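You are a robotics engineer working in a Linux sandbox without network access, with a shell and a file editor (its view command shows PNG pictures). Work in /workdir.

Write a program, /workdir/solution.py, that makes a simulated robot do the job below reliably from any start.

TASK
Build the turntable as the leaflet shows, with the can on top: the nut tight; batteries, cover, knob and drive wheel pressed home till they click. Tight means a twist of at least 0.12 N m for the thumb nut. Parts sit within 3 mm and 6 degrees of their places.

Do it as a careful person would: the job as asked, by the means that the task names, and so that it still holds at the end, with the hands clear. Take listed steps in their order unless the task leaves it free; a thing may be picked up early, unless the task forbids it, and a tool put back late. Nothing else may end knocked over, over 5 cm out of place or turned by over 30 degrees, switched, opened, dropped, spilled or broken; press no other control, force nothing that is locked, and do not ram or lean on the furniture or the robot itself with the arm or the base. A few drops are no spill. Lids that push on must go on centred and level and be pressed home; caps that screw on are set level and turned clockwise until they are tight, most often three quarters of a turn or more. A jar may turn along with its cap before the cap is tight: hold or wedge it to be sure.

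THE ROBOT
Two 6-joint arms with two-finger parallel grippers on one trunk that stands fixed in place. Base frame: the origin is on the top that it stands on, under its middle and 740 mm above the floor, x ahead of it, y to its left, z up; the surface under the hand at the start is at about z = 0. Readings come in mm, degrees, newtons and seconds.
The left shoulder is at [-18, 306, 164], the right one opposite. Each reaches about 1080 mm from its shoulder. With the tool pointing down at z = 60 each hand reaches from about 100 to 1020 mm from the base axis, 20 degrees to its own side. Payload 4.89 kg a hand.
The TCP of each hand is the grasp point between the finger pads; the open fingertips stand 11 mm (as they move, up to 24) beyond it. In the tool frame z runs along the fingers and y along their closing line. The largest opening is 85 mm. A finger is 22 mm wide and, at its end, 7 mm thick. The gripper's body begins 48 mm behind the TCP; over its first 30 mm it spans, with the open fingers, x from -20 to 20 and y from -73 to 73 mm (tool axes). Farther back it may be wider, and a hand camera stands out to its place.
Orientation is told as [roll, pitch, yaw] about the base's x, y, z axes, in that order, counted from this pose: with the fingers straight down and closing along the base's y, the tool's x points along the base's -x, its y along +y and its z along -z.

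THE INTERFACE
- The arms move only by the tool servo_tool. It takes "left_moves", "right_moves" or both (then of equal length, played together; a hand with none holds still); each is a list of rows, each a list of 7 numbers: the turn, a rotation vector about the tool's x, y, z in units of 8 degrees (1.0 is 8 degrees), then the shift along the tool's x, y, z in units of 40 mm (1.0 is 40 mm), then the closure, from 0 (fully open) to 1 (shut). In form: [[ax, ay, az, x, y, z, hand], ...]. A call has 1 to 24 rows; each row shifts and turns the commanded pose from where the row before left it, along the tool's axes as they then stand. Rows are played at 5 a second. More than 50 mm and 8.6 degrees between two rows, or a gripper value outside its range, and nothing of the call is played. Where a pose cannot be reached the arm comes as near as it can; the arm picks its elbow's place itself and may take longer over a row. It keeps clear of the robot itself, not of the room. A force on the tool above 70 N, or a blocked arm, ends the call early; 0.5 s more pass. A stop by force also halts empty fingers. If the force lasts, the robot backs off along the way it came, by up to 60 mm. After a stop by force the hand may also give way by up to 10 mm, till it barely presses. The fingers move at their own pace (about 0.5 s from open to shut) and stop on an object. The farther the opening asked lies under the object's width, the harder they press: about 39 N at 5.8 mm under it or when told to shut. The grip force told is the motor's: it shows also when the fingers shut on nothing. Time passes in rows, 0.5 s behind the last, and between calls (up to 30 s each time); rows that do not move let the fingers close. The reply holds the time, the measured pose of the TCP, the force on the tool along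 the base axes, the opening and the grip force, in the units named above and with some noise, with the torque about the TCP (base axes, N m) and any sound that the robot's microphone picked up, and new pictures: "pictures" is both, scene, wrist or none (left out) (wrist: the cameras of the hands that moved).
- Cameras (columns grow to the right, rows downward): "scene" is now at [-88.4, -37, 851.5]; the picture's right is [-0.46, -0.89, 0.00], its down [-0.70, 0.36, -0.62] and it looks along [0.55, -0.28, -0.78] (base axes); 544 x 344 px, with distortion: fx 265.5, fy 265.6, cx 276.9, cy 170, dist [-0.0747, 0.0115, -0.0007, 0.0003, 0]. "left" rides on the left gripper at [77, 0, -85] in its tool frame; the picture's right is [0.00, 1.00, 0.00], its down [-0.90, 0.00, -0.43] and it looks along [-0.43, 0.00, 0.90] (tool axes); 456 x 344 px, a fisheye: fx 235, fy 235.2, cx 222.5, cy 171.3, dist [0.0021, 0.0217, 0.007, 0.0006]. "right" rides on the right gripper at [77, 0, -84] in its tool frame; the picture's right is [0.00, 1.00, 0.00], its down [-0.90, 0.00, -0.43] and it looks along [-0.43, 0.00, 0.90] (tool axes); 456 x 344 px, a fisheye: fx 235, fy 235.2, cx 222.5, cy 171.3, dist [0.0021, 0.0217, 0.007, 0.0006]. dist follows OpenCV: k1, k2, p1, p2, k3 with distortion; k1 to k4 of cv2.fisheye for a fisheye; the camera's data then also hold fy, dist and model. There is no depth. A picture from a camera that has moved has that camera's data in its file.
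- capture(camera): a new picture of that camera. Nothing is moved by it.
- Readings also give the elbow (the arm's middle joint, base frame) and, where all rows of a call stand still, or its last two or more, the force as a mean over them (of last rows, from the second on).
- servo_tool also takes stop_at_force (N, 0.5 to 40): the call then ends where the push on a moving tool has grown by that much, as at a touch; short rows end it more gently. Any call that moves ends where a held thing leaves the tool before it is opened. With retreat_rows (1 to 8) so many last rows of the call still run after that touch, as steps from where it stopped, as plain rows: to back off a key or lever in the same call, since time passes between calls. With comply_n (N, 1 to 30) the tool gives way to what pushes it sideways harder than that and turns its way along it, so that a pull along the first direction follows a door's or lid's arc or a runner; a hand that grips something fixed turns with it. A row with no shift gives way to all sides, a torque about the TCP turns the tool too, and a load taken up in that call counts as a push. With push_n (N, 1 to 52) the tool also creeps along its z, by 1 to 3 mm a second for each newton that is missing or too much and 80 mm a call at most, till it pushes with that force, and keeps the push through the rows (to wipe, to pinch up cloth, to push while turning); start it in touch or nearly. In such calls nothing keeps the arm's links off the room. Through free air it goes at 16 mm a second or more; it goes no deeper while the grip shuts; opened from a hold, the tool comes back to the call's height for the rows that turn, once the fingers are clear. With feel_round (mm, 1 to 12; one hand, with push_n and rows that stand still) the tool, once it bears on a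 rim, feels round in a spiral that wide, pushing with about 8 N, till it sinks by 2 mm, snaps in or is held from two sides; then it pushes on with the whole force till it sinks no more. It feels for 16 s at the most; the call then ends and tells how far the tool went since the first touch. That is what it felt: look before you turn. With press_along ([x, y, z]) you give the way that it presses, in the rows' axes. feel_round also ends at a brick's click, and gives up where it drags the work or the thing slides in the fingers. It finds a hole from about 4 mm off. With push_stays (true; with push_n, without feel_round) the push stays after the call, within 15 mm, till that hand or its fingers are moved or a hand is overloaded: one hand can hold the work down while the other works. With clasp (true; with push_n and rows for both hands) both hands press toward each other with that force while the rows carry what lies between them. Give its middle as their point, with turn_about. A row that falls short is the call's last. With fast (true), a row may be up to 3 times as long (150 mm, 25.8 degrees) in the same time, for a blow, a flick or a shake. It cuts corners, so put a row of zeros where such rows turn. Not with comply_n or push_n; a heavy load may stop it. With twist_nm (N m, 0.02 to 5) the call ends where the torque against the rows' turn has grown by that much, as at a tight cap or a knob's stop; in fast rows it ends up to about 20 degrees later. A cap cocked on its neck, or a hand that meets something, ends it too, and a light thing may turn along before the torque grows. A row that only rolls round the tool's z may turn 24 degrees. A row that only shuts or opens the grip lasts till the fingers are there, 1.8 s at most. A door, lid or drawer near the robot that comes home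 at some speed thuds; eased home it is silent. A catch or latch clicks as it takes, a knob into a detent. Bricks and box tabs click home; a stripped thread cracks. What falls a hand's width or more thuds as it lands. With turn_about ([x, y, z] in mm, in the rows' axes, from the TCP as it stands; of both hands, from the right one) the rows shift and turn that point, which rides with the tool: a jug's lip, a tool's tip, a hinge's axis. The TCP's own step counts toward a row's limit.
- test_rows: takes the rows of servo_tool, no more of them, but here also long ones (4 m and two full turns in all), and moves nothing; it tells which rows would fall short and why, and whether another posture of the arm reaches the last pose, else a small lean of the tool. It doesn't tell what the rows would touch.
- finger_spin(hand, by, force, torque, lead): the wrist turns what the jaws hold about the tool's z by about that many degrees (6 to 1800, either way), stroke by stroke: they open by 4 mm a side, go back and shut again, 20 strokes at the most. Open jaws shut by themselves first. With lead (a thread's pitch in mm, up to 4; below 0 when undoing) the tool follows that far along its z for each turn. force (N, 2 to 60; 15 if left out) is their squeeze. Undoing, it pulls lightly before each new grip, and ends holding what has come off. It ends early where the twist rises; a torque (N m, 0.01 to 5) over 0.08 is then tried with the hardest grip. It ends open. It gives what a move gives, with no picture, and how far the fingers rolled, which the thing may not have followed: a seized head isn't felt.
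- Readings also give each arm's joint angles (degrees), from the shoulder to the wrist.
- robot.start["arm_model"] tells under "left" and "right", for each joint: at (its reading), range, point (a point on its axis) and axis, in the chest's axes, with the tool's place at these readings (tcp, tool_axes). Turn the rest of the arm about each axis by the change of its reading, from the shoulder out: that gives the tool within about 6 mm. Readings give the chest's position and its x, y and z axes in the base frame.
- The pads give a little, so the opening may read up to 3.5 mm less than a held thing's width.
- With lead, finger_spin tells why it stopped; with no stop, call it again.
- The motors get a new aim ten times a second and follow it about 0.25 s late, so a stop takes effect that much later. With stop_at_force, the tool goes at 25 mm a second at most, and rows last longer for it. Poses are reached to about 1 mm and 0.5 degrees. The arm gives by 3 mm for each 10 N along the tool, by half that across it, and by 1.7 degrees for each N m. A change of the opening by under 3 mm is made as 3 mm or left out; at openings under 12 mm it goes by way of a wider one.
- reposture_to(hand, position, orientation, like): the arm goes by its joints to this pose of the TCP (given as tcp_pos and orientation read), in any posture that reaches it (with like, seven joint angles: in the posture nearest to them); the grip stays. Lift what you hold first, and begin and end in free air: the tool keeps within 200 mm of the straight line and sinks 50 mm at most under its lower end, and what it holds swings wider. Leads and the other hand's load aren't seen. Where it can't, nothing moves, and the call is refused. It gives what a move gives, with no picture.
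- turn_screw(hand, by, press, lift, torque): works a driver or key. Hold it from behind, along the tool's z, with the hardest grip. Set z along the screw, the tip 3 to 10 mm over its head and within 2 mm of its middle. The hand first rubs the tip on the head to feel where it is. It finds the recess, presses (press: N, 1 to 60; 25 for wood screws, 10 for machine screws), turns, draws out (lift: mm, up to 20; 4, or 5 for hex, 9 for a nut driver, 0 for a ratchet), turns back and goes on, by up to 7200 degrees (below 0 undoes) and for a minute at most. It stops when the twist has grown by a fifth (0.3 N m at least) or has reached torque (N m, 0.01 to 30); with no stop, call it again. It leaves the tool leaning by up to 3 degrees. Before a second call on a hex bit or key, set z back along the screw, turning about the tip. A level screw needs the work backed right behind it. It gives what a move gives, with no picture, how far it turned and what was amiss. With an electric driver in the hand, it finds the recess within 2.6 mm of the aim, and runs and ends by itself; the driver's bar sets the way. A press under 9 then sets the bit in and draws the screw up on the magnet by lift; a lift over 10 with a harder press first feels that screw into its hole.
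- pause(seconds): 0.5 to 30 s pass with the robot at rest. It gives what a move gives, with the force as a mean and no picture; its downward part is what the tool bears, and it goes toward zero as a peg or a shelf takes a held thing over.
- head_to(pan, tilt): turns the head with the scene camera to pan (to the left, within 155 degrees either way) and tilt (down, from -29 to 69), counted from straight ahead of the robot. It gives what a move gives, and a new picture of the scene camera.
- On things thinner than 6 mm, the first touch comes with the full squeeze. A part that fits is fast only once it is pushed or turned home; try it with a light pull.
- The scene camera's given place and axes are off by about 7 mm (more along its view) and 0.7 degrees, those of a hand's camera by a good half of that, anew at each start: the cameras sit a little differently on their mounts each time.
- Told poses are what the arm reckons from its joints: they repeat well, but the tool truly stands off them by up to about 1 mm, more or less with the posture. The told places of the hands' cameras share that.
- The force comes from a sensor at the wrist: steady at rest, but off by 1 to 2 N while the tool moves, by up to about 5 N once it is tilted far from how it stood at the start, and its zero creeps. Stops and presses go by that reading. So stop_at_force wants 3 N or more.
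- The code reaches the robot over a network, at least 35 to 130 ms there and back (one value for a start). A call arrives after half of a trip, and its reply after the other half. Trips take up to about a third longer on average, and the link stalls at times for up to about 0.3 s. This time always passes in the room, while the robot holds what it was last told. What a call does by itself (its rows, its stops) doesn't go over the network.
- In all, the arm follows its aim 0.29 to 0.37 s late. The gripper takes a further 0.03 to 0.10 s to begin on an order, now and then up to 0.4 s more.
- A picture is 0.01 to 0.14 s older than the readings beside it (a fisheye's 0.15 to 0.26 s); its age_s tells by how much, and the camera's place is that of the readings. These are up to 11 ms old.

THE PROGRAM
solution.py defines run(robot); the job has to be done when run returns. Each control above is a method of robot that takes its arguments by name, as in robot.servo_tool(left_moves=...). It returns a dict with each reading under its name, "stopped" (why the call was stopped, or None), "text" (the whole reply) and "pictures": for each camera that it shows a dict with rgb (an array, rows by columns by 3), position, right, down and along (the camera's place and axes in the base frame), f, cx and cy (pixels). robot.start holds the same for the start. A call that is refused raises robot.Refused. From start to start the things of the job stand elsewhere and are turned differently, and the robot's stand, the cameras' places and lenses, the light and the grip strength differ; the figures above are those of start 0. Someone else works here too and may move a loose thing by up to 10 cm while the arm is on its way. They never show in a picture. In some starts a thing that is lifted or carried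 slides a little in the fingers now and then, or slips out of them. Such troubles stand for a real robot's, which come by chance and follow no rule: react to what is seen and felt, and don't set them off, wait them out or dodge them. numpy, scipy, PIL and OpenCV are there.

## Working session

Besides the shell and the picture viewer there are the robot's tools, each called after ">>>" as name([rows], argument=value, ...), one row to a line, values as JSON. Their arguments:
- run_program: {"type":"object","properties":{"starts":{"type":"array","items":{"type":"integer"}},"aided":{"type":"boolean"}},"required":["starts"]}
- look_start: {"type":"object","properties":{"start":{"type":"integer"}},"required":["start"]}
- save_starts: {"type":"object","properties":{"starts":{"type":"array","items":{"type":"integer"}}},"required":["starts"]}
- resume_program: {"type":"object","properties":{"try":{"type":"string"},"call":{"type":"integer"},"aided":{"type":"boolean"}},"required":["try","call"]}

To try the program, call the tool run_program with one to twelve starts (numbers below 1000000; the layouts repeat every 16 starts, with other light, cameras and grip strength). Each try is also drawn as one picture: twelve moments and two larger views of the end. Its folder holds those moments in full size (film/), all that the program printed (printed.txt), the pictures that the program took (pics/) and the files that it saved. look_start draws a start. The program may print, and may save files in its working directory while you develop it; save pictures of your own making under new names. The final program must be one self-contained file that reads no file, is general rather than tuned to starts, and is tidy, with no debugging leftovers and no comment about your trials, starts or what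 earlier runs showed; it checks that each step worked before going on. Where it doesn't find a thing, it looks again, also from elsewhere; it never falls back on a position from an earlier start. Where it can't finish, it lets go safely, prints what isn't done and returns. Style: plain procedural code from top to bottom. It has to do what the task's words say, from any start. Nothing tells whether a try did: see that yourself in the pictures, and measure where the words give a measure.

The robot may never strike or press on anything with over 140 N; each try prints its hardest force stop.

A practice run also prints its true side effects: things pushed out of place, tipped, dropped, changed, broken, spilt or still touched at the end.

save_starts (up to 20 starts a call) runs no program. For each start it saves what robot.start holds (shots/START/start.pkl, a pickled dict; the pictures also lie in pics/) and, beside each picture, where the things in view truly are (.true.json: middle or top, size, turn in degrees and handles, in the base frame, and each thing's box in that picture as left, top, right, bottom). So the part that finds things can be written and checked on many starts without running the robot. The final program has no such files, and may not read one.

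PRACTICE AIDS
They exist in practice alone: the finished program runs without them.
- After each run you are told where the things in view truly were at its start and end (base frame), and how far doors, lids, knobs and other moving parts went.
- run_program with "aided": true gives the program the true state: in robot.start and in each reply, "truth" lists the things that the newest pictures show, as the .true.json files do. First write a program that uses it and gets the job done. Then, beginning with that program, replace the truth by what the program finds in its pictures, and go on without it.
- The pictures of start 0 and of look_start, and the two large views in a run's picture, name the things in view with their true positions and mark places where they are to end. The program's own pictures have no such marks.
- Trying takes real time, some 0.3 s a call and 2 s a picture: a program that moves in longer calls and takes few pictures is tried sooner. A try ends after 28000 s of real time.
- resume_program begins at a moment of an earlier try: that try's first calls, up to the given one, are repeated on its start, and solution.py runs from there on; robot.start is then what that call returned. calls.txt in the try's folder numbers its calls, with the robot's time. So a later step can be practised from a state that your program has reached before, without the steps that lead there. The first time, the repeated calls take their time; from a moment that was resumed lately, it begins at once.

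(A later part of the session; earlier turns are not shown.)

```bash
cd /workdir; cat src/p3_plan.py src/p2a_camera.py
```

```text
# ---------------------------------------------------------------- choosing poses and ways

def polar(point):
    x, y = point[:2] - rig.shoulder[:2]
    return np.hypot(x, y), np.degrees(np.arctan2(y, x))


def arm_margin(pose):
    """Roughly how far the arm stays from folding onto itself, and the angle of its last joint."""
    frame = axes(pose)
    tcp = pose[:3] - rig.shoulder
    wrist = tcp - 242 * frame[:, 2]
    swing = np.degrees(np.arctan2(wrist[1], wrist[0]) - np.arcsin(min(1, 127 / np.hypot(*wrist[:2]))))
    side = heading(swing + 90)
    link = np.cross(frame[:, 2], side)
    fold = wrist - 100 * link / np.linalg.norm(link)
    points = np.array([tcp - back * frame[:, 2] for back in (90, 140, 190, 242)] + [tcp + frame @ [85, 0, -100]])
    gaps = np.linalg.norm(points - np.clip(points @ side, 0, 170)[:, None] * side, axis=1)
    margin = min(np.hypot(fold @ heading(swing), fold[2]) - 157, gaps[:4].min() - 143, gaps[4] - 103)
    return margin, swing - pose[3]


def unwound(pose):
    """The same pose, with its yaw counted so that the last joint stays within its range."""
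    joint = arm_margin(pose)[1]
    return pose + np.array([0, 0, 0, joint - wrap(joint), 0, 0])


def hand_points(opening):
    """Points on the outside of fingers, linkage, body and camera, in the tool's frame."""
    half, tip = opening / 2, finger_reach(opening)
    points = []
    for x, y, z in ((11, half, tip), (11, half + 7, tip), (9, half + 14, tip - 6), (11, half + 14, tip - 22),
                    (11, half, tip - 37), (15, half + 28, tip - 44), (15, 45 + half * 0.7, tip - 70),
                    (20, 66 + half * 0.17, -80), (20, 20, -50), (28, 28, -105), (28, 28, -150)):
        points += [(i * x, j * y, z) for i in (-1, 0, 1) for j in (-1, 1)]
    points += [(x, y, z) for x, z in ((70, -84), (98, -98), (55, -110), (-62, -85), (-35, -85)) for y in (-20, 0, 20)]
    return np.array(points)


def arm_points(pose, opening):
    """Points on the outside of hand and wrist at a pose."""
    wrist = [(x, y, z) for x in (-45, 45) for y in (-45, 45) for z in (-200, -290)]
    return pose[:3] + np.vstack([hand_points(opening), wrist]) @ axes(pose).T


def held_points(pose, held):
    """Points on the outside of a held part at a pose of the hand."""
    return pose[:3] + (held.origin + hull(kind_of(held.name)) @ held.frame.T) @ axes(pose).T


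def to_frame(place, points):
    """Points in the frame of a thing that stands at [x, y, yaw, z]."""
    offset = points - np.r_[place[:2], 0]
    return np.stack([offset @ heading(place[2]), offset @ heading(place[2] + 90), offset[..., 2]], -1)


def from_frame(place, points):
    points = np.asarray(points, float)
    return (np.r_[place[:2], 0] + points[..., :1] * heading(place[2]) + points[..., 1:2] * heading(place[2] + 90)
            + points[..., 2:] * UP)


def surroundings(points, reach=0.0, ignore=()):
    """For each thing: how far aside of it the points are, less their reach, and how high it is there."""
    for name, place in rig.things.items():
        u, v, _ = to_frame(place, points).T
        if name in ignore:
            continue
        if name == 'leaflet':
            yield np.maximum(abs(u) - 210, -v - 6) - reach, np.clip(1.85 * (v + 6 + reach), 0, 265)
        elif name == 'base':
            yield np.maximum(abs(u) - 140, abs(v) - 88) - reach, DECK
            for (a, b), radius, height in FITTINGS:
                yield np.hypot(u - a, v - b) - radius - reach, height
        else:
            radius, height = SIZE[kind_of(name)]
            yield np.hypot(u, v) - radius - reach, place[3] + height


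def hand_room(poses, opening, ignore=()):
    """The least distance of the hand from the things on the table."""
    points = np.vstack([arm_points(pose, opening) for pose in poses])
    gaps = [np.maximum(aside, points[:, 2] - top).min() for aside, top in surroundings(points, 0, ignore)]
    return min(gaps + [points[:, 2].min() + 20])


def headroom(pose):
    """How far the hand could sink, with what it holds, and still pass well over everything."""
    points = arm_points(pose, rig.opening)
    reach = np.full(len(points), 12.0)
    if rig.held:
        load = held_points(pose, rig.held)
        foot = np.r_[load[:, :2].mean(axis=0), load[:, 2].min()]
        points = np.vstack([points, foot])
        reach = np.r_[reach, np.hypot(*(load - foot).T[:2]).max() + 12]
    ground = np.full(len(points), BOARD)
    for aside, top in surroundings(points, reach):
        ground = np.maximum(ground, (aside < 0) * top)
    return (points[:, 2] - ground).min() - 10


def column(pose, rise, height):
    """The way down to a pose from the given height: along the fingers, the last part straight down."""
    low = shifted(pose, rise * UP)
    return [backed(low, max(0.0, height - low[2]) / -axes(pose)[2, 2]), low, pose]


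def swing_between(first, last, bulge=0.0):
    """A way round the arm's foot, bent outward wherever the arm would fold onto itself."""
    (r0, a0), (r1, a1) = polar(first), polar(last)
    count = max((np.linalg.norm(last[:3] - first[:3]) + abs(bulge)) / 14, np.abs(last[3:] - first[3:]).max() / 8)
    margins = [min(arm_margin(pose)[0], 25) for pose in (first, last)]
    way = [first]
    for share in np.linspace(0, 1, int(count) + 2)[1:-1]:
        pose = first + share * (last - first)
        outward = heading(a0 + share * (a1 - a0))
        pose[:2] = rig.shoulder[:2] + (r0 + share * (r1 - r0) + bulge * np.sin(np.pi * share)) * outward[:2]
        wanted = min(25, margins[0] + 150 * share, margins[1] + 150 * (1 - share))
        for _ in range(60):
            if arm_margin(pose)[0] >= wanted:
                break
            pose = shifted(pose, 4 * outward)
        way.append(pose)
    return np.array(way + [last])


def playable(poses):
    return 'every row is in reach' in rig.robot.test_rows(right_moves=rows_through(poses))['text']


def in_reach(poses):
    """Whether the arm gets to the first pose and on through the others, with a little to spare."""
    way = list(swing_between(column(rig.pose, 0, poses[0][2])[0], poses[0]))
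    way = way[::-max(1, len(way) // 8)][::-1] + poses[1:]
    inward = -4 * heading(polar(poses[-1])[1])
    way += [shifted(poses[-1], inward - 3 * UP), shifted(poses[-2], inward)]
    return playable(way)


def travel(goal):
    """Go to a pose in free air by a level way that is clear of everything."""
    for height in range(int(max(rig.pose[2], goal[2])), 400, 15):
        way = swing_between(column(rig.pose, 0, height)[0], column(goal, 0, height)[0])
        if all(headroom(pose) > 5 for pose in way):
            break
    move(*way, goal)


def low_way(goal, bulge):
    """A way for the held part that follows the height of what lies beneath it, and the cost of that way."""
    way = swing_between(rig.pose, goal, bulge)
    for pose in way:
        wanted = min(arm_margin(pose)[0], 25)
        pose[2] -= headroom(pose)
        while arm_margin(pose)[0] < wanted and pose[2] < 400:
            pose[2] += 5
    gone = np.r_[0, np.cumsum(np.linalg.norm(np.diff(way[:, :2], axis=0), axis=1) + 1)]
    heights = ndimage.maximum_filter1d(way[:, 2], 3)
    heights[[0, -1]] = np.maximum(heights[[0, -1]], [rig.pose[2], goal[2]])
    way[:, 2] = (heights - abs(gone[:, None] - gone)).max(axis=1)
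    return (way[1:, 2] - rig.held.origin[2]) @ np.diff(gone), way


def carry(goal):
    """Bring the held part to a pose, calmly and by the way on which it has least to fall."""
    for _, way in sorted((low_way(goal, bulge) for bulge in range(-200, 151, 50)), key=lambda option: option[0]):
        if playable(way[::len(way) // 24 + 1]):
            break
    note('carry', len(way), way[::max(1, len(way) // 10), 2] - rig.held.origin[2], min(arm_margin(pose)[0] for pose in way))
    move(*way, goal, step=16)


# ---------------------------------------------------------------- the hand's camera

def camera_frame(view, mount=None):
    """Axes and place of the camera, corrected for how it sits on its mount."""
    mount = rig.mount if mount is None else mount
    return view.axes @ Rotation.from_rotvec(mount[3:], degrees=True).as_matrix(), view.place + view.axes @ mount[:3]


def project(view, points, mount=None):
    frame, eye = camera_frame(view, mount)
    local = (points - eye) @ frame
    aside = np.hypot(local[..., 0], local[..., 1]) + 1e-9
    angle = np.arctan2(aside, local[..., 2])
    scale = angle * np.polyval([*view.dist[::-1], 1], angle ** 2) / aside
    return view.centre + view.focal * scale[..., None] * local[..., :2]


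def sample(image, pixels):
    """The image's values at the pixels; zero outside of it."""
    table = pixels.astype(np.float32).reshape(-1, pixels.shape[-2], 2)
    return cv2.remap(image, table, None, cv2.INTER_LINEAR).reshape(pixels.shape[:-1] + image.shape[2:])


def cover_up(view, points):
    """Mark the outline of the points as hiding what lies behind."""
    hull = cv2.convexHull(project(view, points).round().astype(np.int32))
    cv2.fillConvexPoly(view.clear, hull, 0)
    cv2.polylines(view.clear, [hull], True, 0, 5)


def view_of(picture, pose, opening):
    """A picture with its colours told against the table's, and with the fingers masked."""
    frame = Rotation.from_matrix(np.array([picture['right'], picture['down'], picture['along']]).T).as_matrix()
    view = SimpleNamespace(axes=frame, place=np.array(picture['position']), dist=picture["dist"], pose=pose, colours={},
                           focal=np.array([picture['f'], picture['fy']]), centre=np.array([picture['cx'], picture['cy']]))
    rgb = picture['rgb'].astype(np.float32)
    rows, columns = np.indices(rgb.shape[:2])
    view.clear = (np.hypot(columns - view.centre[0], rows - view.centre[1]) < 1.1 * view.focal[0]).astype(np.float32)
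    view.clear[[0, 1, -2, -1]] = view.clear[:, [0, 1, -2, -1]] = 0
    hand = hand_points(opening)
    for side in (-1, 1):
        cover_up(view, pose[:3] + hand[(side * hand[:, 1] > 0) & (abs(hand[:, 0]) < 20)] @ axes(pose).T)
        cover_up(view, pose[:3] + np.array([(15, side * y, z) for y in (30, 75) for z in (-35, -60, -80)]) @ axes(pose).T)
    cover_up(view, pose[:3] + np.array([(20, y, z) for y in (-30, 30) for z in (-48, -70)]) @ axes(pose).T)

    seen = rgb[view.clear > 0] + 1
    if rig.table is None:
        rig.table = np.median(seen[seen[:, 1] > 0.54 * (seen[:, 0] + seen[:, 2])], axis=0)
    table = seen[np.ptp(np.log(seen / rig.table), axis=1) < 0.08]
    if len(table) > 3000:
        rig.table = rig.table * np.median(table[:, 1]) / rig.table[1]
    view.rgb = rgb / rig.table * TABLE_RGB
    red, green, blue = np.log(cv2.GaussianBlur(view.rgb, (0, 0), 0.7) + 0.08).transpose(2, 0, 1)
    view.tones = np.dstack([red - green, blue - green, (red + green + blue) / 3])
    return view


def look():
    picture = rig.robot.capture(camera='right')['pictures']['right']
    return view_of(picture, measured(), rig.reading['right_opening'])


def across(view, points, tangents):
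    """Pixels of points on an outline, and unit vectors across the outline in the picture."""
    pixels = project(view, points)
    along = project(view, points + 0.1 * tangents) - pixels
    return pixels, along[:, ::-1] * [1, -1] / np.linalg.norm(along, axis=1, keepdims=True)


def box_outline(u, v, z, half_u, half_v, corner, step):
    """Points and tangents along the straight sides of a level rectangle, anticlockwise."""
    points, tangents = [], []
    for angle, out, half in ((0, half_u, half_v), (90, half_v, half_u), (180, half_u, half_v), (270, half_v, half_u)):
        for along in np.linspace(corner - half, half - corner, int(2 * (half - corner) / step) + 1):
            points.append([u, v, z] + out * heading(angle) + along * heading(angle + 90))
            tangents.append(heading(angle + 90))
    return np.array(points), np.array(tangents)


def ring_outline(u, v, z, radius, count):
    angles = np.arange(count) * 360 / count
    return [u, v, z] + radius * np.array([heading(a) for a in angles]), np.array([heading(a + 90) for a in angles])


def base_edges(view, place, reach):
    """Where the deck's edges show in a view, each searched within some pixels of where it is expected.

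    Each row holds a point of the base, its pixel, the edge's normal (zero if not met) and whether it runs along u.
    """
    light = view.rgb.mean(axis=2)
    green = 3 * (view.rgb[..., 1] - light)
    outlines = [(box_outline(0, 0, DECK, 140, 88, 18, 6), green)]
    if 'cover' not in rig.fitted:
        outlines.append((box_outline(*WELL, DECK, 26.75, 31, 4, 4), light))
    if 'motor' not in rig.fitted:
        outlines.append((ring_outline(*SOCKET, DECK, 13.1, 24), light))
    edges = []
    steps = np.arange(-reach - 3, reach + 3.1, 0.25)
    for (local, tangents), image in outlines:
        lengthwise = abs(tangents[:, 0]) > 0.7
        points, tangents = from_frame(place, local), from_frame([0, 0, place[2]], tangents)
        pixels, normals = across(view, points, tangents)
        outward = np.cross(tangents, UP)
        normals *= np.sign(np.sum((project(view, points + outward) - pixels) * normals, axis=1))[:, None]
        strips = [pixels[:, None] + steps[:, None] * normals[:, None] + side * (normals[:, None, ::-1] * [1, -1])
                  for side in (-1, 0, 1)]
        rise = 4 * ndimage.gaussian_filter1d(np.mean([sample(image, strip) for strip in strips], 0), 3.2, 1, order=1)
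        rise = rise[:, 12:-12]
        best = rise.argmax(axis=1)
        before, peak, after = (rise[np.arange(len(best)), np.clip(best + k, 0, rise.shape[1] - 1)] for k in (-1, 0, 1))
        offset = steps[12 + best] + 0.125 * (before - after) / np.minimum(before - 2 * peak + after, -1e-9)
        shown = sample(view.clear, strips[1]).min(axis=1) > 0.9
        if image is green:
            shown &= np.sum((points - view.place) * outward, axis=1) > 5
        met = (peak > 0.02) & (peak > before) & (peak > after)
        edges.append(np.c_[local, pixels + offset[:, None] * normals, normals * met[:, None], lengthwise][shown])
    return np.vstack(edges)


def fit_base(views, reaches, leeway):
    """Fit the base's place and the camera's seat to the deck's edges; returns the share of them that agree.

    leeway is how far each of nine figures may be off: x, y and yaw, then the camera's shift and turn.
    The share is that of the worst view and, in it, of the worse of the base's two directions that show.
    """
    first = np.r_[rig.things['base'][:3], rig.mount]

    def gaps(change):
        place, mount = np.split(first + change * leeway, [3])
        return [np.sum((edge[:, 3:5] - project(view, from_frame(place, edge[:, :3]), mount)) * edge[:, 5:7], axis=1)
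                for view, edge in zip(views, edges)]

    change = np.zeros(9)
    for reach in reaches:
        edges = [base_edges(view, rig.things['base'], reach) for view in views]
        change = least_squares(lambda change: np.concatenate(gaps(change) + [0.3 * change]), change,
                               loss='soft_l1' if reach > 3 else 'cauchy', f_scale=0.15 * reach).x
        rig.things['base'], rig.mount = np.split(first + change * leeway, [3])
    shares = []
    for gap, edge in zip(gaps(change), edges):
        agree = (abs(gap) < 0.8) & edge[:, 5:7].any(axis=1)
        shares += [agree[edge[:, 7] == way].mean() for way in (0, 1) if np.sum(edge[:, 7] == way) >= 10]
    return min(shares, default=0.0)
```

```bash
cd /workdir; cat src/p2b_find.py
```

```text
# ---------------------------------------------------------------- finding things

# Colours as ranges of log(red / green), log(blue / green) and log(brightness), the table's brightness being 1.
COLOURS = dict(
    table=((-0.24, -0.09), (-0.28, -0.1), (-2, 1)), red=((0.65, 2), (-0.3, 0.1), (-2, 1)),
    yellow=((0, 0.42), (-2, -0.5), (-2, 1)), black=((-0.06, 0.12), (-0.45, 0.1), (-3, -0.55)),
    dark=((-0.3, 0.3), (-0.3, 0.2), (-3, -0.5)), rose=((0.1, 0.7), (-0.2, 0.03), (-1, 0.6)),
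    steel=((-0.04, 0.1), (-0.17, 0.04), (-0.7, 1)), bronze=((0.06, 0.32), (-1, -0.2), (-2, 1)),
    purple=((0.13, 0.7), (0.04, 0.4), (-2, 0.3)), cream=((0.03, 0.1), (-0.18, -0.09), (0, 1)),
    white=((-0.04, 0.05), (-0.07, 0.03), (0.15, 1)), blue=((-1.5, -0.02), (0.12, 1.5), (-2, 1)),
    brown=((0.04, 0.5), (-0.5, -0.09), (-2, 1)), grey=((-0.05, 0.02), (-0.01, 0.08), (-0.8, 0.2)))

# How things look from above, as patches: colour ('not' before it for any other), height, the range of distances
# from a core, and that core's half length, half width and middle.
LOOKS = dict(
    base=[('grey', 32, 0, 10, 126, 74), ('grey', 32, 1, 10, 126, 74), ('not grey', 32, 22, 34, 126, 74)],
    leaflet=[('white', 0, 0, 5, 200, 0, 0, 7), ('not white', 0, 0, 5, 200, 0, 0, -9),
             ('not white', 0, 0, 8, 0, 0, 225, 6), ('not white', 0, 0, 8, 0, 0, -225, 6)],
    platter=[('white', 8, 30, 67), ('not white', 8, 75, 85)],
    cover=[('white', 4, 0, 3, 25, 29), ('not white', 4, 9, 15, 25, 29)],
    can=[('cream', 128, 0, 20), ('not cream', 128, 28, 36), ('brown', 50, 0, 15)],
    plinth=[('purple', 38, 0, 26), ('not purple', 38, 36, 44)],
    battery=[('blue', 17, 0, 5, 19, 0), ('not blue', 17, 11, 15, 19, 0)],
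    knob=[('red', 17, 0, 10), ('not red', 17, 18, 24)],
    wheel=[('yellow', 11, 0, 4.5), ('black', 11, 8.5, 11.5), ('not black', 11, 18, 24)],
    nut=[('yellow', 12, 0, 7), ('yellow', 12, 8, 11.5), ('not yellow', 12, 17, 23)],
    motor=[('bronze', 31, 0, 3), ('steel', 30, 7, 11.5), ('table', 30, 17, 24)],
    roller=[('yellow', 18, 0, 2, 3, 4), ('not yellow', 18, 7, 12, 3, 4), ('not black', 18, 4, 8, 3, 4)],
    bearing=[('not rose', 10, 0, 2.5), ('not bronze', 10, 0, 3.5), ('rose', 10, 6, 10), ('not rose', 10, 16, 22),
             ('not red', 10, 0, 4)])


def likeness(view, colour):
    """How much each pixel is of the colour, from 0 to 1."""
    if colour.startswith('not '):
        return 1 - likeness(view, colour[4:])
    if colour not in view.colours:
        low, high = np.array(COLOURS[colour], np.float32).T
        outside = np.maximum(np.maximum(low - view.tones, view.tones - high), 0) / np.float32([0.04, 0.04, 0.25])
        view.colours[colour] = np.exp(-np.sum(outside ** 2, axis=2))
    return view.colours[colour]


def spot(looks, views, middle, span, cell, yaws=(0,), lift=0.0):
    """The places within a span of the middle that have the looks, as (score, [x, y, yaw]), best first."""
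    patches = [patch + (0,) * (8 - len(patch)) for patch in looks]
    rim = int(max(np.hypot(a + abs(u), b + abs(v)) + far for _, _, _, far, a, b, u, v in patches) / cell) + 1
    xs, ys = (centre + cell * np.arange(-(half // cell) - rim, half // cell + rim + 1)
              for centre, half in zip(middle[:2], np.broadcast_to(span, 2)))
    plans = {}
    for height in {patch[1] for patch in patches}:
        points = np.stack(np.broadcast_arrays(xs[:, None], ys, height + lift), -1)
        for view in views:
            pixels, rays = project(view, points), points - view.place
            weight = sample(view.clear, pixels) * (rays[..., 2] ** 2 / np.sum(rays ** 2, axis=2)) ** 2
            for colour in {patch[0] for patch in patches if patch[1] == height}:
                both = np.float32([weight * sample(likeness(view, colour), pixels), weight])
                plans[colour, height] = plans.get((colour, height), 0) + both
    around = np.stack(np.broadcast_arrays(*(cell * np.indices((2 * rim + 1,) * 2) - cell * rim), 0), -1)
    scores = []
    for yaw in yaws:
        along, aside, _ = to_frame([0, 0, yaw], around).transpose(2, 0, 1)
        score = 1.0
        for colour, height, near, far, a, b, u, v in patches:
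            gap = np.hypot(np.maximum(abs(along - u) - a, 0), np.maximum(abs(aside - v) - b, 0))
            kernel = np.float32((gap >= near) & (gap <= far))
            like, weight = (cv2.filter2D(plan, -1, kernel / kernel.sum())[rim:-rim, rim:-rim] for plan in plans[colour, height])
            score = score * np.clip(like / (weight + 0.02), 0, 1)
        scores.append(score)
    best, turn = np.max(scores, axis=0), np.argmax(scores, axis=0)
    peaks = np.argwhere((best == ndimage.maximum_filter(best, int(24 / cell))) & (best > 0.02))
    found = [(best[i, j], np.array([xs[rim + i], ys[rim + j], yaws[turn[i, j]]], float)) for i, j in peaks]
    return sorted(found, key=lambda peak: -peak[0])


# The parts as stacks of cylinders (from, to, radius) along their own z, or their x for those that lie.
SHAPES = dict(
    battery=[(-24.25, 24.25, 6.6)], roller=[(-5.5, 5.5, 7.4)], knob=[(0, 16, 11.75)], nut=[(0, 12, 12.1)],
    wheel=[(0, 10, 11.75), (11.25, 11.25, 7.4)], bearing=[(10.5, 10.5, 9.5), (10.5, 10.5, 6.5)],
    motor=[(0, 28, 12.25), (28, 32, 4.25)], plinth=[(0, 39.5, 27.75), (39.5, 39.5, 23.25)],
    can=[(0, 104.5, 22.5), (104.5, 125, 18.5)], platter=[(0, 8.5, 70), (8.5, 21.5, 17.75), (21.5, 21.5, 4)])
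PLATES = [(0, 0, 5.5, 30.75, 35), (0, 0, 15, 15.75, 6.25)]


@functools.cache
def hull(kind):
    """Points on the rims of a part, in its own frame."""
    if kind == 'cover':
        return np.array([(i * u, j * v, z) for _, _, top, u, v in PLATES for z in (0, top) for i in (-1, 1) for j in (-1, 1)])
    points = np.vstack([ring_outline(0, 0, end, radius, 16)[0] for *ends, radius in SHAPES[kind] for end in ends])
    return points[:, [2, 0, 1]] if kind in LYING else points


def outline(name, eye):
    """Points and tangents of the edges that a part shows to an eye, all in the part's own frame."""
    if name == 'cover':
        return map(np.vstack, zip(*(box_outline(*plate, 2, 2) for plate in PLATES)))
    order = [2, 0, 1] if name in ('battery', 'roller') else [0, 1, 2]
    eye = eye[np.argsort(order)]
    pieces = []
    for low, high, radius in SHAPES[name]:
        for end, faces_eye in {low: eye[2] < low, high: eye[2] > high}.items():
            points, tangents = ring_outline(0, 0, end, radius, int(min(4 * radius, 90)))
            shown = faces_eye | (points[:, :2] @ eye[:2] > radius ** 2)
            pieces.append((points[shown], tangents[shown]))
        if np.hypot(*eye[:2]) > 1.5 * radius:
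            turn = np.degrees(np.arccos(radius / np.hypot(*eye[:2])))
            heights = np.arange(low + 1, high, 1.5 if order[0] else 3)[:, None] * UP
            for side in (-turn, turn):
                edge = radius * heading(np.degrees(np.arctan2(eye[1], eye[0])) + side)
                pieces.append((edge + heights, 0 * heights + UP))
    return (np.vstack(part)[:, order] for part in zip(*pieces))


def trace(name, view, origin, frame, shifts, turns=()):
    """Fit a part's outline to a view, within the given shifts and turns (vectors, as long as they may be).

    Returns how well its edges show, from 0 to 1, and the part's origin and axes.
    """
    moves = np.array([np.r_[shift, 0, 0, 0] for shift in shifts] + [np.r_[0, 0, 0, turn] for turn in turns], float)
    steps = np.arange(-24, 24.1, 0.25)
    for share in (1, 0.3, 0.1):
        points, tangents = outline(name, (camera_frame(view)[1] - origin) @ frame)
        points = points @ frame.T
        pixels, normals = across(view, origin + points, tangents @ frame.T)
        strips = pixels[:, None] + steps[:, None] * normals[:, None]
        slope = ndimage.gaussian_filter1d(sample(view.tones, strips), 2.0, 1, order=1) * [4, 4, 3]
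        clear = ndimage.minimum_filter1d(sample(view.clear, strips), 9, 1) > 0.9
        strength = np.linalg.norm(slope, axis=2)
        strength = np.where(clear, strength / (strength + 0.1), 0.15)
        rates = [np.sum((project(view, origin + points + 0.01 * (move[:3] + np.cross(np.radians(move[3:]), points)))
                         - pixels) * normals, axis=1) / 0.01 for move in moves]
        trials = share * (np.indices((21,) * len(moves)).reshape(len(moves), -1).T / 10 - 1)
        at = np.stack(np.broadcast_arrays((trials @ rates - steps[0]) / 0.25, np.arange(len(points))), -1)
        scores = sample(strength.astype(np.float32), at).mean(axis=1)
        best = trials[scores.argmax()] @ moves
        origin, frame = origin + best[:3], Rotation.from_rotvec(best[3:], degrees=True).as_matrix() @ frame
    return scores.max(), origin, frame


def level(yaw):
    return np.array([heading(yaw), heading(yaw + 90), UP]).T
```

```bash
cd /workdir; cat src/p4_survey.py src/p5_pick.py
```

```text
# ---------------------------------------------------------------- surveying the table

LOOKOUTS = np.array([(200, -790, 300, 0, 20, 0), (430, -770, 300, 0, 20, 0), (400, -500, 300, 0, 10, 0),
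                     (450, -220, 300, 0, 15, 0), (290, -220, 260, 0, 20, 0)], float)
OTHER_LOOKOUTS = LOOKOUTS[::-1] + (-50, 60, 0, 0, -10, 0)
WORK_AREA = (350, -520), (370, 480)


def view_from(pose):
    """A view from the pose, or from the nearest one that is clear."""
    pose = unwound(np.array(pose, float))
    while arm_margin(pose)[0] < 22 or headroom(pose) < 10:
        pose = unwound(shifted(pose, 5 * (UP if headroom(pose) < 10 else heading(polar(pose)[1]))))
    travel(pose)
    return look()


def origin_of(place):
    return np.r_[place[:2], place[3]]


def seat_of(name):
    """Where the part belongs, as [x, y, yaw, z]."""
    u, v, z, yaw = SEATS[name]
    base = rig.things['base']
    return np.r_[from_frame(base, [u, v, z])[:2], base[2] + yaw, z]


def bulk(name, origin):
    """Points round a part, for masking it in a view."""
    radius, height = SIZE[kind_of(name)]
    foot = -height if kind_of(name) in LYING else 0
    return origin + np.vstack([ring_outline(0, 0, z, radius + 1, 16)[0] for z in (foot, height)])


def vacant(name, place):
    """Whether no other known thing stands at the place."""
    for other, there in rig.things.items():
        u, v, _ = to_frame(there, origin_of(place))
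        if other == 'leaflet':
            taken = abs(u) < 260 and v > -10
        elif other == 'base':
            taken = abs(u) < 140 and abs(v) < 88 and place[3] < DECK - 8
        else:
            radius = 18 if other == 'platter' and other in rig.fitted else SIZE[kind_of(other)][0]
            taken = other != name and np.hypot(u, v) < radius + 6
        if taken:
            return False
    return True


def yaws_of(name):
    return range(-180, 0, 15) if kind_of(name) in ('battery', 'roller', 'cover') else (0,)


def places_of(name, views, middle, span, cell, z):
    """The vacant places at a height that look like the part, as (score, [x, y, yaw, z]), best first."""
    kind = kind_of(name)
    cell *= 2 if SIZE[kind][0] > 26 else 1
    peaks = spot(LOOKS[kind], views, middle, span, cell, yaws_of(name), z - LYING.get(kind, 0))
    return [(score, np.r_[place, z]) for score, place in peaks[:30] if score > 0.2 and vacant(name, np.r_[place, z])]


def find_parts(names, views):
    """Enter those of the parts that show in the views, each at its likeliest vacant place."""
    for kind in LOOKS:
        alike = [name for name in names if kind_of(name) == kind]
        for _, place in places_of(alike[0], views, *WORK_AREA, 2, LYING.get(kind, 0)) if alike else []:
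            if alike and vacant(alike[0], place):
                rig.things[alike.pop(0)] = place


def find_base(views):
    """Find the base roughly; which way round it stands shows by its well, or is known."""
    peaks = spot(LOOKS['base'], views, *WORK_AREA, 4, range(-180, 0, 5))
    if not peaks or peaks[0][0] < 0.3:
        return False
    ways = peaks[0][1], peaks[0][1] + [0, 0, 180]
    view = min(views, key=lambda view: np.hypot(*(view.place[:2] - ways[0][:2])))
    well = box_outline(*WELL, DECK, 15, 18, 0, 3)[0]
    if 'base' in rig.things:
        rig.things['base'] = min(ways, key=lambda way: abs(wrap(way[2] - rig.things['base'][2])))
    else:
        rig.things['base'] = min(ways, key=lambda way: sample(likeness(view, 'grey'), project(view, from_frame(way, well))).mean())
    fit_base([view], (8, 5, 3), np.r_[8, 8, 3, np.zeros(6)])
    return True


def base_in_place(view):
    """Fit the base afresh; returns whether it still stands about where it did."""
    view = SimpleNamespace(**{**vars(view), 'clear': view.clear.copy()})
    for name in rig.fitted:
        if kind_of(name) != 'battery':
            cover_up(view, bulk(name, origin_of(seat_of(name))))
    if rig.held:
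        cover_up(view, bulk(rig.held.name, held_origin()))
    known = rig.things['base']
    share = fit_base([view], (5, 3, 2), np.r_[1, 1, 0.3, np.zeros(6)])
    note('base', round(share, 2), 10 * (rig.things['base'] - known))
    if share < 0.45:
        rig.things['base'] = known
    for name in rig.fitted:
        rig.things[name] = seat_of(name)
    return share >= 0.45


def follow_base():
    """Find the base again from high above; returns the view that showed it."""
    for u, v, z in ((0, 60, 310), (-40, 20, 340), (40, 40, 340)):
        base = rig.things['base']
        view = view_from(np.r_[from_frame(base, [u, v, z]), base[2] + 90, 15, 0])
        if base_in_place(view) or find_base([view]) and base_in_place(view):
            return view
    raise Trouble('the base was not found again')


def find_leaflet(views):
    peaks = spot(LOOKS['leaflet'], views, *WORK_AREA, 4, range(-130, -49, 3))
    if peaks and peaks[0][0] > 0.4:
        rig.things['leaflet'] = peaks[0][1]


def calibrate():
    """Learn how the camera sits on the hand, from views of the base from all sides; returns whether that worked."""
    base = rig.things['base']
    views = [view_from(np.r_[from_frame(base, [u, v, z]), base[2] + yaw, pitch, 0]) for u, v, z, yaw, pitch in (
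        (60, 0, 130, 0, 0), (40, -20, 130, -90, 0), (40, 20, 130, 180, 0), (50, 70, 130, 90, 25),
        (20, 30, 170, 90, 0), (0, 60, 290, 90, 15))]
    share = fit_base(views, (12, 8, 5, 3, 2, 2), np.array([8, 8, 3, 4, 4, 6, 0.5, 0.5, 0.5]))
    note('calibrate', round(share, 2), rig.things['base'])
    if share < 0.4:
        rig.mount = np.zeros(6)
    return share >= 0.4


def survey():
    """Find base, leaflet and parts, and learn from the base how the camera sits on the hand."""
    move(shifted(rig.pose, (310 - rig.pose[2]) * UP), rest=0)
    for lookouts in (LOOKOUTS, LOOKOUTS[::-1], OTHER_LOOKOUTS, LOOKOUTS):
        rig.things = {}
        rig.views = [view_from(pose) for pose in lookouts]
        if find_base(rig.views):
            find_leaflet(rig.views)
            find_parts(['can', 'plinth'], rig.views)
            if calibrate():
                find_leaflet(rig.views)
                find_parts(SEATS, rig.views)
                note('survey', rig.things)
                return
    raise Trouble('the base was not made out')


def survey_again(lookouts):
    """Look over the table afresh; the parts that are not where they were count as strays."""
    rig.views = [follow_base()] + [view_from(pose) for pose in lookouts]
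    find_leaflet(rig.views)
    loose = [name for name in SEATS if name not in rig.fitted]
    for name in loose:
        if name in rig.things and not places_of(name, rig.views, rig.things[name], 6, 2, rig.things[name][3]):
            del rig.things[name]
    missing = [name for name in loose if name not in rig.things]
    find_parts(missing, rig.views)
    rig.strays.update(missing)
    note('survey again', missing, {name: rig.things.get(name) for name in missing})


def stray_places(name, views, middle, span):
    """Where the part may have come to lie, on the table, the deck or the platter, the likeliest first."""
    kind, found = kind_of(name), []
    for floor in (0, DECK, SEATS['plinth'][2]):
        for score, place in places_of(name, views, middle, span, 2, floor + RADII.get(kind, 0)):
            u, v, _ = to_frame(rig.things['base'], origin_of(place))
            on_platter = 'platter' in rig.fitted and np.hypot(u - SPINDLE[0], v) < 70
            if floor == (SEATS['plinth'][2] if on_platter else DECK if abs(u) < 140 and abs(v) < 88 else 0):
                found.append((score, place))
    return [place for _, place in sorted(found, key=lambda peak: -peak[0])]


def outlined(name, view, place):
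    """The place at which the part's outline fits a view best, near the given one and at its height."""
    kind = kind_of(name)
    turns = [15 * UP] if len(yaws_of(name)) > 1 else []
    fits = [trace(kind, view, origin_of(place), level(place[2] + turn), [[9, 0, 0], [0, 9, 0]], turns)
            for turn in (range(0, 180, 30) if kind == 'roller' else (0,))]
    _, origin, frame = max(fits, key=lambda fit: fit[0])
    return np.r_[origin[:2], np.degrees(np.arctan2(frame[1, 0], frame[0, 0])), place[3]]


def examine(name, place):
    """Look at a place from two sides, and enter the part at its true height; returns whether it is there."""
    views = [view_from(np.r_[place[:2], place[3] + SIZE[kind_of(name)][1] + 80, polar(place)[1] + side, 0, 0])
             for side in (-90, 90)]
    places = stray_places(name, views, place, 40)
    if not places:
        return False
    ends = [outlined(name, view, places[0]) for view in views]
    slopes = [(origin_of(end) - camera_frame(view)[1]) / (end[3] - camera_frame(view)[1][2]) for end, view in zip(ends, views)]
    apart = (slopes[0] - slopes[1])[:2]
    rise = (ends[1] - ends[0])[:2] @ apart / (apart @ apart)
    place = ends[0] + np.r_[rise * slopes[0][:2], 0, rise]
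    place[2] = wrap(place[2] + 90, 180) - 90
    note('examine', name, places[0], place)
    if abs(rise) < 1.5:
        place[3] = places[0][3]
    rig.things[name] = place
    return -3 < rise < 16


def search(name):
    """Find a part that is not where the survey saw it."""
    for lookouts in (LOOKOUTS, OTHER_LOOKOUTS):
        rig.things.pop(name, None)
        survey_again(lookouts)
        for place in stray_places(name, rig.views, *WORK_AREA)[:3]:
            if examine(name, place):
                rig.strays.remove(name)
                return
    rig.things.pop(name, None)
    raise Trouble(f'the {name} was not found')


# ---------------------------------------------------------------- taking a part

def grip_pose(name, place, yaw, pitch, roll):
    """The hand's pose that holds the part at a place."""
    width, tips, _ = GRIP[kind_of(name)]
    pose = unwound(np.r_[origin_of(place), yaw, pitch, roll])
    if kind_of(name) in LYING:
        return backed(shifted(pose, 0.1 * abs(pitch) * UP), finger_reach(width) + tips)
    return backed(shifted(pose, (tips + 3 + 0.15 * abs(pitch)) * UP), finger_reach(width) - 3)


def awkwardness(pose, opening, ignore):
    """A cost for reaching down to a pose; infinite where arm or hand would not be clear."""
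    margin, joint = arm_margin(pose)
    if margin < 3 or abs(joint) > 160:
        return np.inf
    clearance = hand_room([backed(pose, back) for back in (0, 20, 45, 80)], opening, ignore)
    return np.inf if clearance < 1 else abs(joint) / 60 + max(0, 30 - margin) / 3 + max(0, 20 - clearance) / 2


def handiest(options, rise):
    """The cheapest of the (cost, pose) options that the arm reaches, down from above."""
    for cost, pose in sorted(options, key=lambda option: option[0])[:5]:
        if cost < np.inf and in_reach(column(pose, rise, 130 + rise)):
            return cost, pose
    return np.inf, None


def grips_at(name, place, pitch, turns, ignore):
    """The poses for holding the part at a place, with their costs."""
    kind = kind_of(name)
    poses = [unwound(grip_pose(name, place, place[2] + turn, pitch, roll))
             for turn in turns for roll in (range(-15, 16, 5) if kind in LYING else (0,))]
    return [(abs(pose[5]) + awkwardness(pose, GRIP[kind][0] + GRIP[kind][2], ignore), pose) for pose in poses]


def plan_grip(name):
    """Poses for taking the part and for seating it, with the same lean, so that it stays level; or None."""
    ways = dict(battery=[[0], [180]], cover=[[0], [180]], roller=[[0, 180]]).get(kind_of(name), [range(0, 360, 15)])
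    least, best = np.inf, None
    for pitch in (0,) if name == 'nut' else sorted(range(-35, 36, 5), key=abs):
        for turns in ways:
            if 1.5 * abs(pitch) < least:
                taking, first = handiest(grips_at(name, rig.things[name], pitch, turns, [name]), 0)
                seating, last = handiest(grips_at(name, seat_of(name), pitch, turns, [name, 'base', *rig.fitted]), 20)
                if 1.5 * abs(pitch) + taking + seating < least:
                    least, best = 1.5 * abs(pitch) + taking + seating, (first, last)
    note('plan', name, best)
    return best


def sight(name, view):
    """Find the part exactly in a close view."""
    known = rig.things[name]
    places = [place for score, place in places_of(name, [view], known, 24, 1.5, known[3]) if score > 0.25]
    if not places:
        raise Trouble(f'the {name} is not where it was')
    place = outlined(name, view, places[0])
    place[2] = known[2] + wrap(place[2] - known[2], 180)
    note('sight', name, place - known)
    if np.hypot(*(place - known)[:2]) > 12:
        raise Trouble(f'the {name} has been moved')
    rig.things[name] = place
    return place


def offset_error():
    """By how much the arm stands off its commanded place, sideways."""
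    return (measured() - rig.pose)[:3] * [1, 1, 0]


def held_origin():
    here = measured()
    return here[:3] + axes(here) @ rig.held.origin


def seize(name, pose, width, origin, frame):
    """Go down to the pose, grip the part and lift it a little."""
    if play([shifted(pose, -offset_error())], step=3, rest=2, stop_at_force=12):
        note('blocked', rig.reading['stopped'], measured() - pose)
        raise Trouble(f'the fingers met something on the way down to the {name}')
    opening = rig.opening
    reached = set_opening(width - 7)
    note('grip', name, reached, rig.reading['right_gripper_force'], measured() - pose, force())
    if abs(reached - width) > 2.5:
        set_opening(opening)
        raise Trouble(f'the {name} was missed')
    here = measured()
    tool = axes(here)
    middle = origin + frame @ [0, 0, HOLD[kind_of(name)]]
    origin = origin - tool[:, 1] * ((middle - here[:3]) @ tool[:, 1])
    rig.held = SimpleNamespace(name=name, width=width, origin=(origin - here[:3]) @ tool, frame=tool.T @ frame)
    rig.things.pop(name, None)
    move(shifted(rig.pose, 20 * UP), step=12, rest=1)


def take(name, pose):
    """Take the part up with the hand turned about as in the pose."""
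    kind = kind_of(name)
    width, tips, spare = GRIP[kind]
    clear = SIZE[kind][1] - tips + 10
    rig.opening = width + spare
    for go, back in ((travel, clear + 50), (move, clear)):
        go(backed(pose, back))
        before = rig.things[name]
        place = sight(name, look())
        pose = grip_pose(name, place, pose[3] + place[2] - before[2], *pose[4:])
    move(backed(pose, clear - 7), rest=1)
    seize(name, pose, width, origin_of(place), level(pose[3]))
```

```bash
cd /workdir; cat src/p6_seat.py src/p6_stray.py src/p6_begin.py src/dev.py exp/r1.py
```

```text
# ---------------------------------------------------------------- seating a part

# Heights above the seat: where the part is still clear of everything, and at most where it comes to rest unpressed.
DROP = dict(battery=(22, 10.5), knob=(17, 4), cover=(10, 2.2), motor=(23, 14), wheel=(14, 4), roller=(15, 3),
            bearing=(47, 35), platter=(36, 3), nut=(13, 7), plinth=(32, 3), can=(13, 3))
CLICKING = ('battery', 'knob', 'cover', 'wheel')


def over(place, pose, height):
    """The hand's pose, turned as given, that brings the held part to a height above a place."""
    pose = np.r_[0, 0, 0, pose[3:]]
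    return shifted(pose, origin_of(place) + height * UP - axes(pose) @ rig.held.origin)


def check_grip(view):
    """Allow for how far the part has slid in the fingers."""
    tool = axes(view.pose)
    score, origin, _ = trace(kind_of(rig.held.name), view, held_origin(), tool @ rig.held.frame, [6 * UP])
    note('slide', round(score, 2), origin - held_origin())
    if abs(origin - held_origin())[2] > 1.2:
        rig.held.origin = (origin - view.pose[:3]) @ tool


def sink(floor, unloaded):
    """Step down, giving way sideways, till the held part bears firmly; returns its height above the floor."""
    for _ in range(50):
        push = force() - unloaded
        height = held_origin()[2] - floor
        if push[2] > 5:
            note('  sunk', to_frame(rig.things['base'], held_origin()) - SEATS[rig.held.name][:3], push)
            return height
        if height < -5:
            break
        play([shifted(rig.pose, push * [0.15, 0.15, 0] - 1.0 * UP)], rest=2)
    raise Trouble(f'the {rig.held.name} found nothing to rest on')


def lower(pose):
    """Bring the held part down into its seat, feeling round for the way in where it meets a rim."""
    name = rig.held.name
    free, rest = DROP[kind_of(name)]
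    turn = pose[3] - rig.things['base'][2]
    for _ in range(3):
        carry(over(seat_of(name), np.r_[pose[:3], rig.things['base'][2] + turn, pose[4:]], free + 12))
        view = look()
        check_grip(view)
        if base_in_place(view):
            break
        follow_base()
    seat, pose = seat_of(name), np.r_[pose[:3], rig.things['base'][2] + turn, pose[4:]]
    move(over(seat, pose, free), step=10)
    unloaded = force()
    for aside in [0 * UP] + [radius * heading(angle + 45 * radius) for radius in (1, 2) for angle in range(0, 360, 60)]:
        goal = shifted(over(seat, pose, min(rest, 11) + 1), aside - offset_error())
        play([np.r_[goal[:2], rig.pose[2] - 1, goal[3:]], goal], step=1.8, rest=2, stop_at_force=5)
        if sink(seat[3], unloaded) < rest:
            return
        move(shifted(measured(), 2.5 * UP), rest=1)
    raise Trouble(f'the {name} does not go into its seat')


def let_go():
    """Ease the push, open just enough and draw the hand up clear of the part."""
    held, rig.held = rig.held, None
    top = held_points(measured(), held)[:, 2].max()
    play([shifted(rig.pose, max(0.0, measured()[2] - rig.pose[2] - 0.4) * UP)])
    set_opening(held.width + (4 if kind_of(held.name) == 'battery' else 8))
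    move(shifted(rig.pose, (top + 30 - arm_points(rig.pose, rig.opening)[:, 2].min()) * UP), step=15)


def touch_top(name):
    """Set the fingertips on the part in its seat; returns the hand's height at which the part is home."""
    kind = kind_of(name)
    set_opening(12 if kind == 'bearing' else 0)
    top = origin_of(seat_of(name)) + SIZE[kind][1] * UP
    for share in (0, 0.5, 1):
        home = np.r_[top, rig.pose[3], share * rig.pose[4:]]
        tool = axes(home)
        home = shifted(home, -tool @ [np.clip(-170 * tool[2, 0], -9, 9), 0, finger_reach(0)])
        if arm_margin(home)[0] > 5:
            break
    move(shifted(home, (DROP[kind][1] + 6) * UP))
    play([shifted(home, -3 * UP - offset_error())], step=1.8, stop_at_force=4)
    note('top', name, round(measured()[2] - home[2], 1))
    return home[2]


def press(name):
    """Press the part home with the fingertips: till it clicks, or else till it goes no deeper."""
    kind = kind_of(name)
    home, done = touch_top(name), False
    height, push = measured()[2] - home, 0.0
    while not done and push < 54 and -3 < height < DROP[kind][1] + 2.5 and rig.pose[2] > home - 30:
        play([shifted(rig.pose, -2 * UP)], rest=1)
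        height, push = measured()[2] - home, force()[2]
        done = abs(height) < 1.5 and push > (45 if kind == 'bearing' else 10) and (rig.clicked or kind not in CLICKING)
    note('pressed', name, round(height, 1), push, rig.clicked)
    move(shifted(measured(), -offset_error() + (DROP[kind][1] + 30) * UP))
    return done


def screw_on():
    """Turn the nut down till it is tight, and let go of it."""
    rolled, tight = 0.0, False
    while not tight and rolled < 2700:
        take_reading(rig.robot.finger_spin(hand='right', by=min(1440, 2760 - rolled), force=20, torque=0.2, lead=1.0))
        resync()
        note([line for line in rig.reading['text'].split('\n') if not line.startswith(('left', 'right_', 'chest', 'head'))], held_origin())
        rolled += max(100.0, abs(rig.reading['fingers rolled']))
        tight = 'rose to the torque' in str(rig.reading['stopped'])
    rig.opening = rig.reading['right_opening']
    return tight


def in_seat(name):
    """Whether the part shows in its seat, seen from above it."""
    kind = kind_of(name)
    set_opening(50)
    view = look()
    base_in_place(view)
    seat = seat_of(name)
    colours = [patch for patch in LOOKS[kind] if not patch[0].startswith(('not', 'table'))]
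    peaks = spot(colours, [view], seat, 0, 1.5, seat[2:3], seat[3] - LYING.get(kind, 0))
    error = outlined(name, view, seat) - seat
    note('in seat', name, [round(float(score), 2) for score, _ in peaks], error[:2], wrap(error[2], 180))
    return bool(peaks) and peaks[0][0] > 0.4 and np.hypot(*error[:2]) < (6 if kind == 'battery' else 2.5)


def place_part(name):
    """Take the part to its seat and let go of it there."""
    first, last = grip_for(name)
    take(name, first)
    rig.clicked = False
    lower(last)
    tight = name != 'nut' or screw_on()
    let_go()
    rig.things[name] = seat_of(name)
    rig.fitted.append(name)
    return tight


def free_hand():
    """Lift the hand out of where it is, and set down what it holds."""
    resync()
    if rig.held:
        move(shifted(rig.pose, max(5.0, -headroom(rig.pose)) * UP), step=8)
        set_down(setting_pose(rig.held, axes(rig.pose), bare_place(rig.held.name))[1])
    else:
        move(backed(rig.pose, max(20.0, 10 - headroom(rig.pose))), step=15)
        set_opening(85)


def fit(name):
    """Fit one part, and check it; where a step fails, look again and begin anew."""
    for attempt in range(5):
        try:
            if attempt:
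                free_hand()
            done = place_part(name)
            if kind_of(name) in (*CLICKING, 'motor', 'bearing'):
                done = press(name) or in_seat(name) and press(name)
            if name == 'nut':
                home = touch_top(name)
                done = done and abs(measured()[2] - home) < 2
                move(shifted(rig.pose, 35 * UP))
            if in_seat(name) and done:
                return
            raise Trouble(f'the {name} is not home')
        except (Trouble, rig.robot.Refused) as trouble:
            print(f'Trouble: {trouble}.')
            note('TROUBLE', trouble, rig.pose)
            rig.strays.add(name)
            if name in rig.fitted:
                rig.fitted.remove(name)
    raise Trouble(f'the {name} could not be fitted')


# ---------------------------------------------------------------- setting a stray part right

def bare_place(name):
    """A bare spot of the table near the hand, at a handy distance from the arm and well away from all things."""
    radius = max(SIZE[kind_of(name)][0], SIZE[kind_of(name)][1] / 2)
    places = []
    for score, place in spot([('table', 0, 0, radius + 35)], rig.views, *WORK_AREA, 8):
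        point = np.r_[place[:2], 0]
        space = min(aside.min() for aside, _ in surroundings(point[None], radius, [name]))
        if score > 0.8 and space > 20 and 330 < polar(point)[0] < 600:
            places.append((np.hypot(*(point - rig.pose[:3])[:2]) - 8 * min(space, 90), point))
    if not places:
        raise Trouble('there is no bare spot on the table')
    return min(places, key=lambda option: option[0])[1]


def axis_of(name, frame):
    return frame[:, 0 if kind_of(name) in LYING else 2]


def resting(held, tool, point):
    """The pose, with the given axes, at which the held part rests on the table at a point."""
    pose = pose_with(tool)
    load = held_points(pose, held)
    return unwound(shifted(pose, point - np.r_[load[:, :2].mean(axis=0), load[:, 2].min()]))


def setting_pose(held, tool, point):
    """Cost and pose for setting the held part down, turned about the vertical so that it lies across the arm."""
    options = []
    for turn in range(0, 360, 20):
        pose = resting(held, level(turn) @ tool, point)
        facing = axes(pose) @ held.frame
        if kind_of(held.name) in ('battery', 'cover'):
            askew = 1 + facing[1, 0]
        else:
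            askew = abs(axis_of(held.name, facing) @ heading(polar(point)[1]))
        options.append((20 * askew + awkwardness(pose, held.width + 8, [held.name]), pose))
    return handiest(options, 20)


def set_down(pose):
    """Set the held part on the table."""
    if pose is None:
        raise Trouble(f'no way was found to set the {rig.held.name} down')
    carry(shifted(pose, 14 * UP))
    unloaded = force()
    play([shifted(pose, UP)], step=1.8, rest=2, stop_at_force=5)
    sink((pose[:3] + axes(pose) @ rig.held.origin)[2], unloaded)
    let_go()


def turning_grips(name, origin, frame, turn):
    """Grips in which the fingertips stay clear of the table both before and after a turn, as (cost, pose, held)."""
    kind, axis = kind_of(name), axis_of(name, frame)
    if kind == 'cover':
        lines = [frame[:, 1]]
    elif abs(axis[2]) > 0.98:
        lines = [np.cross(heading(angle), axis) for angle in range(0, 180, 15)]
    else:
        lines = [np.cross(UP, axis)]
    middle = origin + frame @ [0, 0, HOLD[kind]]
    floors = [((origin + hull(kind) @ frame.T - middle) @ way.T)[:, 2].min() for way in (np.eye(3), turn)]
    grips = []
    for line, width in [(line, GRIP[kind][0]) for line in lines] + [(axis, LENGTH[kind])] * (kind in LENGTH):
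        for side, pitch in itertools.product((-1, 1), range(-50, 51, 5)):
            y = side * line / np.linalg.norm(line)
            x = np.cross(UP, y)
            if abs(y[2]) > 0.6:
                continue
            z = Rotation.from_rotvec(pitch * y, degrees=True).apply(np.cross(x, y) / np.linalg.norm(x))
            tool = np.array([np.cross(y, z), y, z]).T
            leans = -tool[2, 2], -(turn @ tool)[2, 2]
            if min(leans) < 0.64:
                continue
            tips = np.array([(a, b, 0) for a in (-11, 11) for b in (-width / 2 - 7, width / 2 + 7)])
            for aside in range(-6, 7, 2):
                for depth in range(14, -1, -1):
                    corners = (tips + [aside, 0, depth]) @ tool.T
                    clear = corners[:, 2].min() - floors[0], (corners @ turn.T)[:, 2].min() - floors[1]
                    if min(clear) > 0.8 and (corners @ frame)[:, 2].min() + HOLD[kind] > PLATE.get(kind, -99):
                        pose = unwound(shifted(pose_with(tool), middle + tool @ [aside, 0, depth - finger_reach(width)]))
                        held = SimpleNamespace(name=name, width=width, origin=(origin - pose[:3]) @ tool, frame=tool.T @ frame)
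                        cost = 30 * (1 - min(leans)) + abs(aside) / 2 + 2 * max(0, 5 - depth) + 8 * (line is axis)
                        grips.append((cost, pose, held))
                        break
    return grips


def set_right(name, origin, frame, tilts=None):
    """Take the part as it lies and set it on a bare spot, turned as far toward upright as one grip allows."""
    axis, point = axis_of(name, frame), bare_place(name)
    tilt = np.degrees(np.arccos(np.clip(axis[2], -1, 1)))
    for wanted in tilts or ((90,) if kind_of(name) in LYING else (0 if tilt < 105 else 90, 90 * round(tilt / 90))):
        hinges = [np.cross(axis, UP)] if abs(axis[2]) < 0.98 else [heading(angle) for angle in range(0, 360, 30)]
        options = []
        for hinge in hinges:
            goal = Rotation.from_rotvec(-wanted * hinge / np.linalg.norm(hinge), degrees=True).apply(UP)
            turn = Rotation.align_vectors([goal], [axis])[0].as_matrix()
            options += [(cost, pose, held, turn) for cost, pose, held in turning_grips(name, origin, frame, turn)]
        note('set right', name, round(tilt), wanted, len(options))
        options = [(cost + awkwardness(pose, held.width + 8, [name]), pose, held, turn)
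                   for cost, pose, held, turn in sorted(options, key=lambda option: option[0])[:1500]]
        for cost, pose, held, turn in sorted(options, key=lambda option: option[0])[:12]:
            last = setting_pose(held, turn @ axes(pose), point)[1] if cost < np.inf else None
            if last is not None and in_reach(column(pose, 0, 130)):
                note('  grip', round(cost, 1), pose, last, held.origin, held.width)
                rig.opening = held.width + 8
                back = 10 - ((held_points(pose, held) - pose[:3]) @ axes(pose)[:, 2]).min() + 24
                travel(backed(pose, back + 30))
                move(backed(pose, back))
                seize(name, pose, held.width, origin, frame)
                set_down(last)
                return last[:3] + axes(last) @ held.origin, axes(last) @ held.frame
    raise Trouble(f'no way was found to take the {name} as it lies')


def grip_for(name):
    if name in rig.strays or name not in rig.things:
        search(name)
    poses = plan_grip(name)
    if not poses:
        raise Trouble(f'no way was found to reach the {name} and its seat')
    return poses


def begin(robot):
    start = robot.start
    rig.robot, rig.reading, rig.clicked = robot, start, False
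    rig.things, rig.fitted, rig.strays, rig.held = {}, [], set(), None
    rig.mount, rig.table = np.zeros(6), None
    rig.opening, rig.pose = 85.0, np.zeros(6)
    resync()
    rig.trust = 4
    rig.shoulder = np.array(start['arm_model']['right']['point'][0]) + start['chest position']
    park_left_arm(start)

# ---- dev
import pickle
np.set_printoptions(precision=1,suppress=True,linewidth=200)
DEV=SimpleNamespace(shots=[],log=open('log.txt','w'),truth=None,tag='')
def note(*a):
    print('[%d]'%len(DEV.shots),*a,file=DEV.log,flush=True)
def look():
    r=rig.robot.capture(camera='right'); DEV.truth=r.get('truth')
    held=getattr(rig,'held',None)
    DEV.shots.append(dict(tag=DEV.tag,pic=r['pictures']['right'],pose=measured(),opening=rig.reading['right_opening'],truth=r.get('truth'),mount=rig.mount.copy(),things={k:v.copy() for k,v in rig.things.items()},held=held and dict(vars(held)),fitted=list(rig.fitted)))
    return view_of(r['pictures']['right'],measured(),rig.reading['right_opening'])
def dsave(): pickle.dump(DEV.shots,open('shots.pkl','wb'))
_take_reading=take_reading
def take_reading(reading):
    _take_reading(reading)
    extra={k:v for k,v in reading.items() if 'sound' in k or 'hear' in k or 'micro' in k}
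    if extra and any(extra.values()): note('SOUND',extra)
    if reading['stopped'] and 'as was asked' not in reading['stopped']: note('STOPPED',reading['stopped'])
def run(robot):
    begin(robot)
    try:
        survey()
        for name in SEATS:
            DEV.tag=name
            fit(name)
        move(shifted(rig.pose,60*UP))
        print('done')
    except Trouble as e: print('FAILED',e,rig.pose); note('FAILED',e)
    finally: dsave()
```

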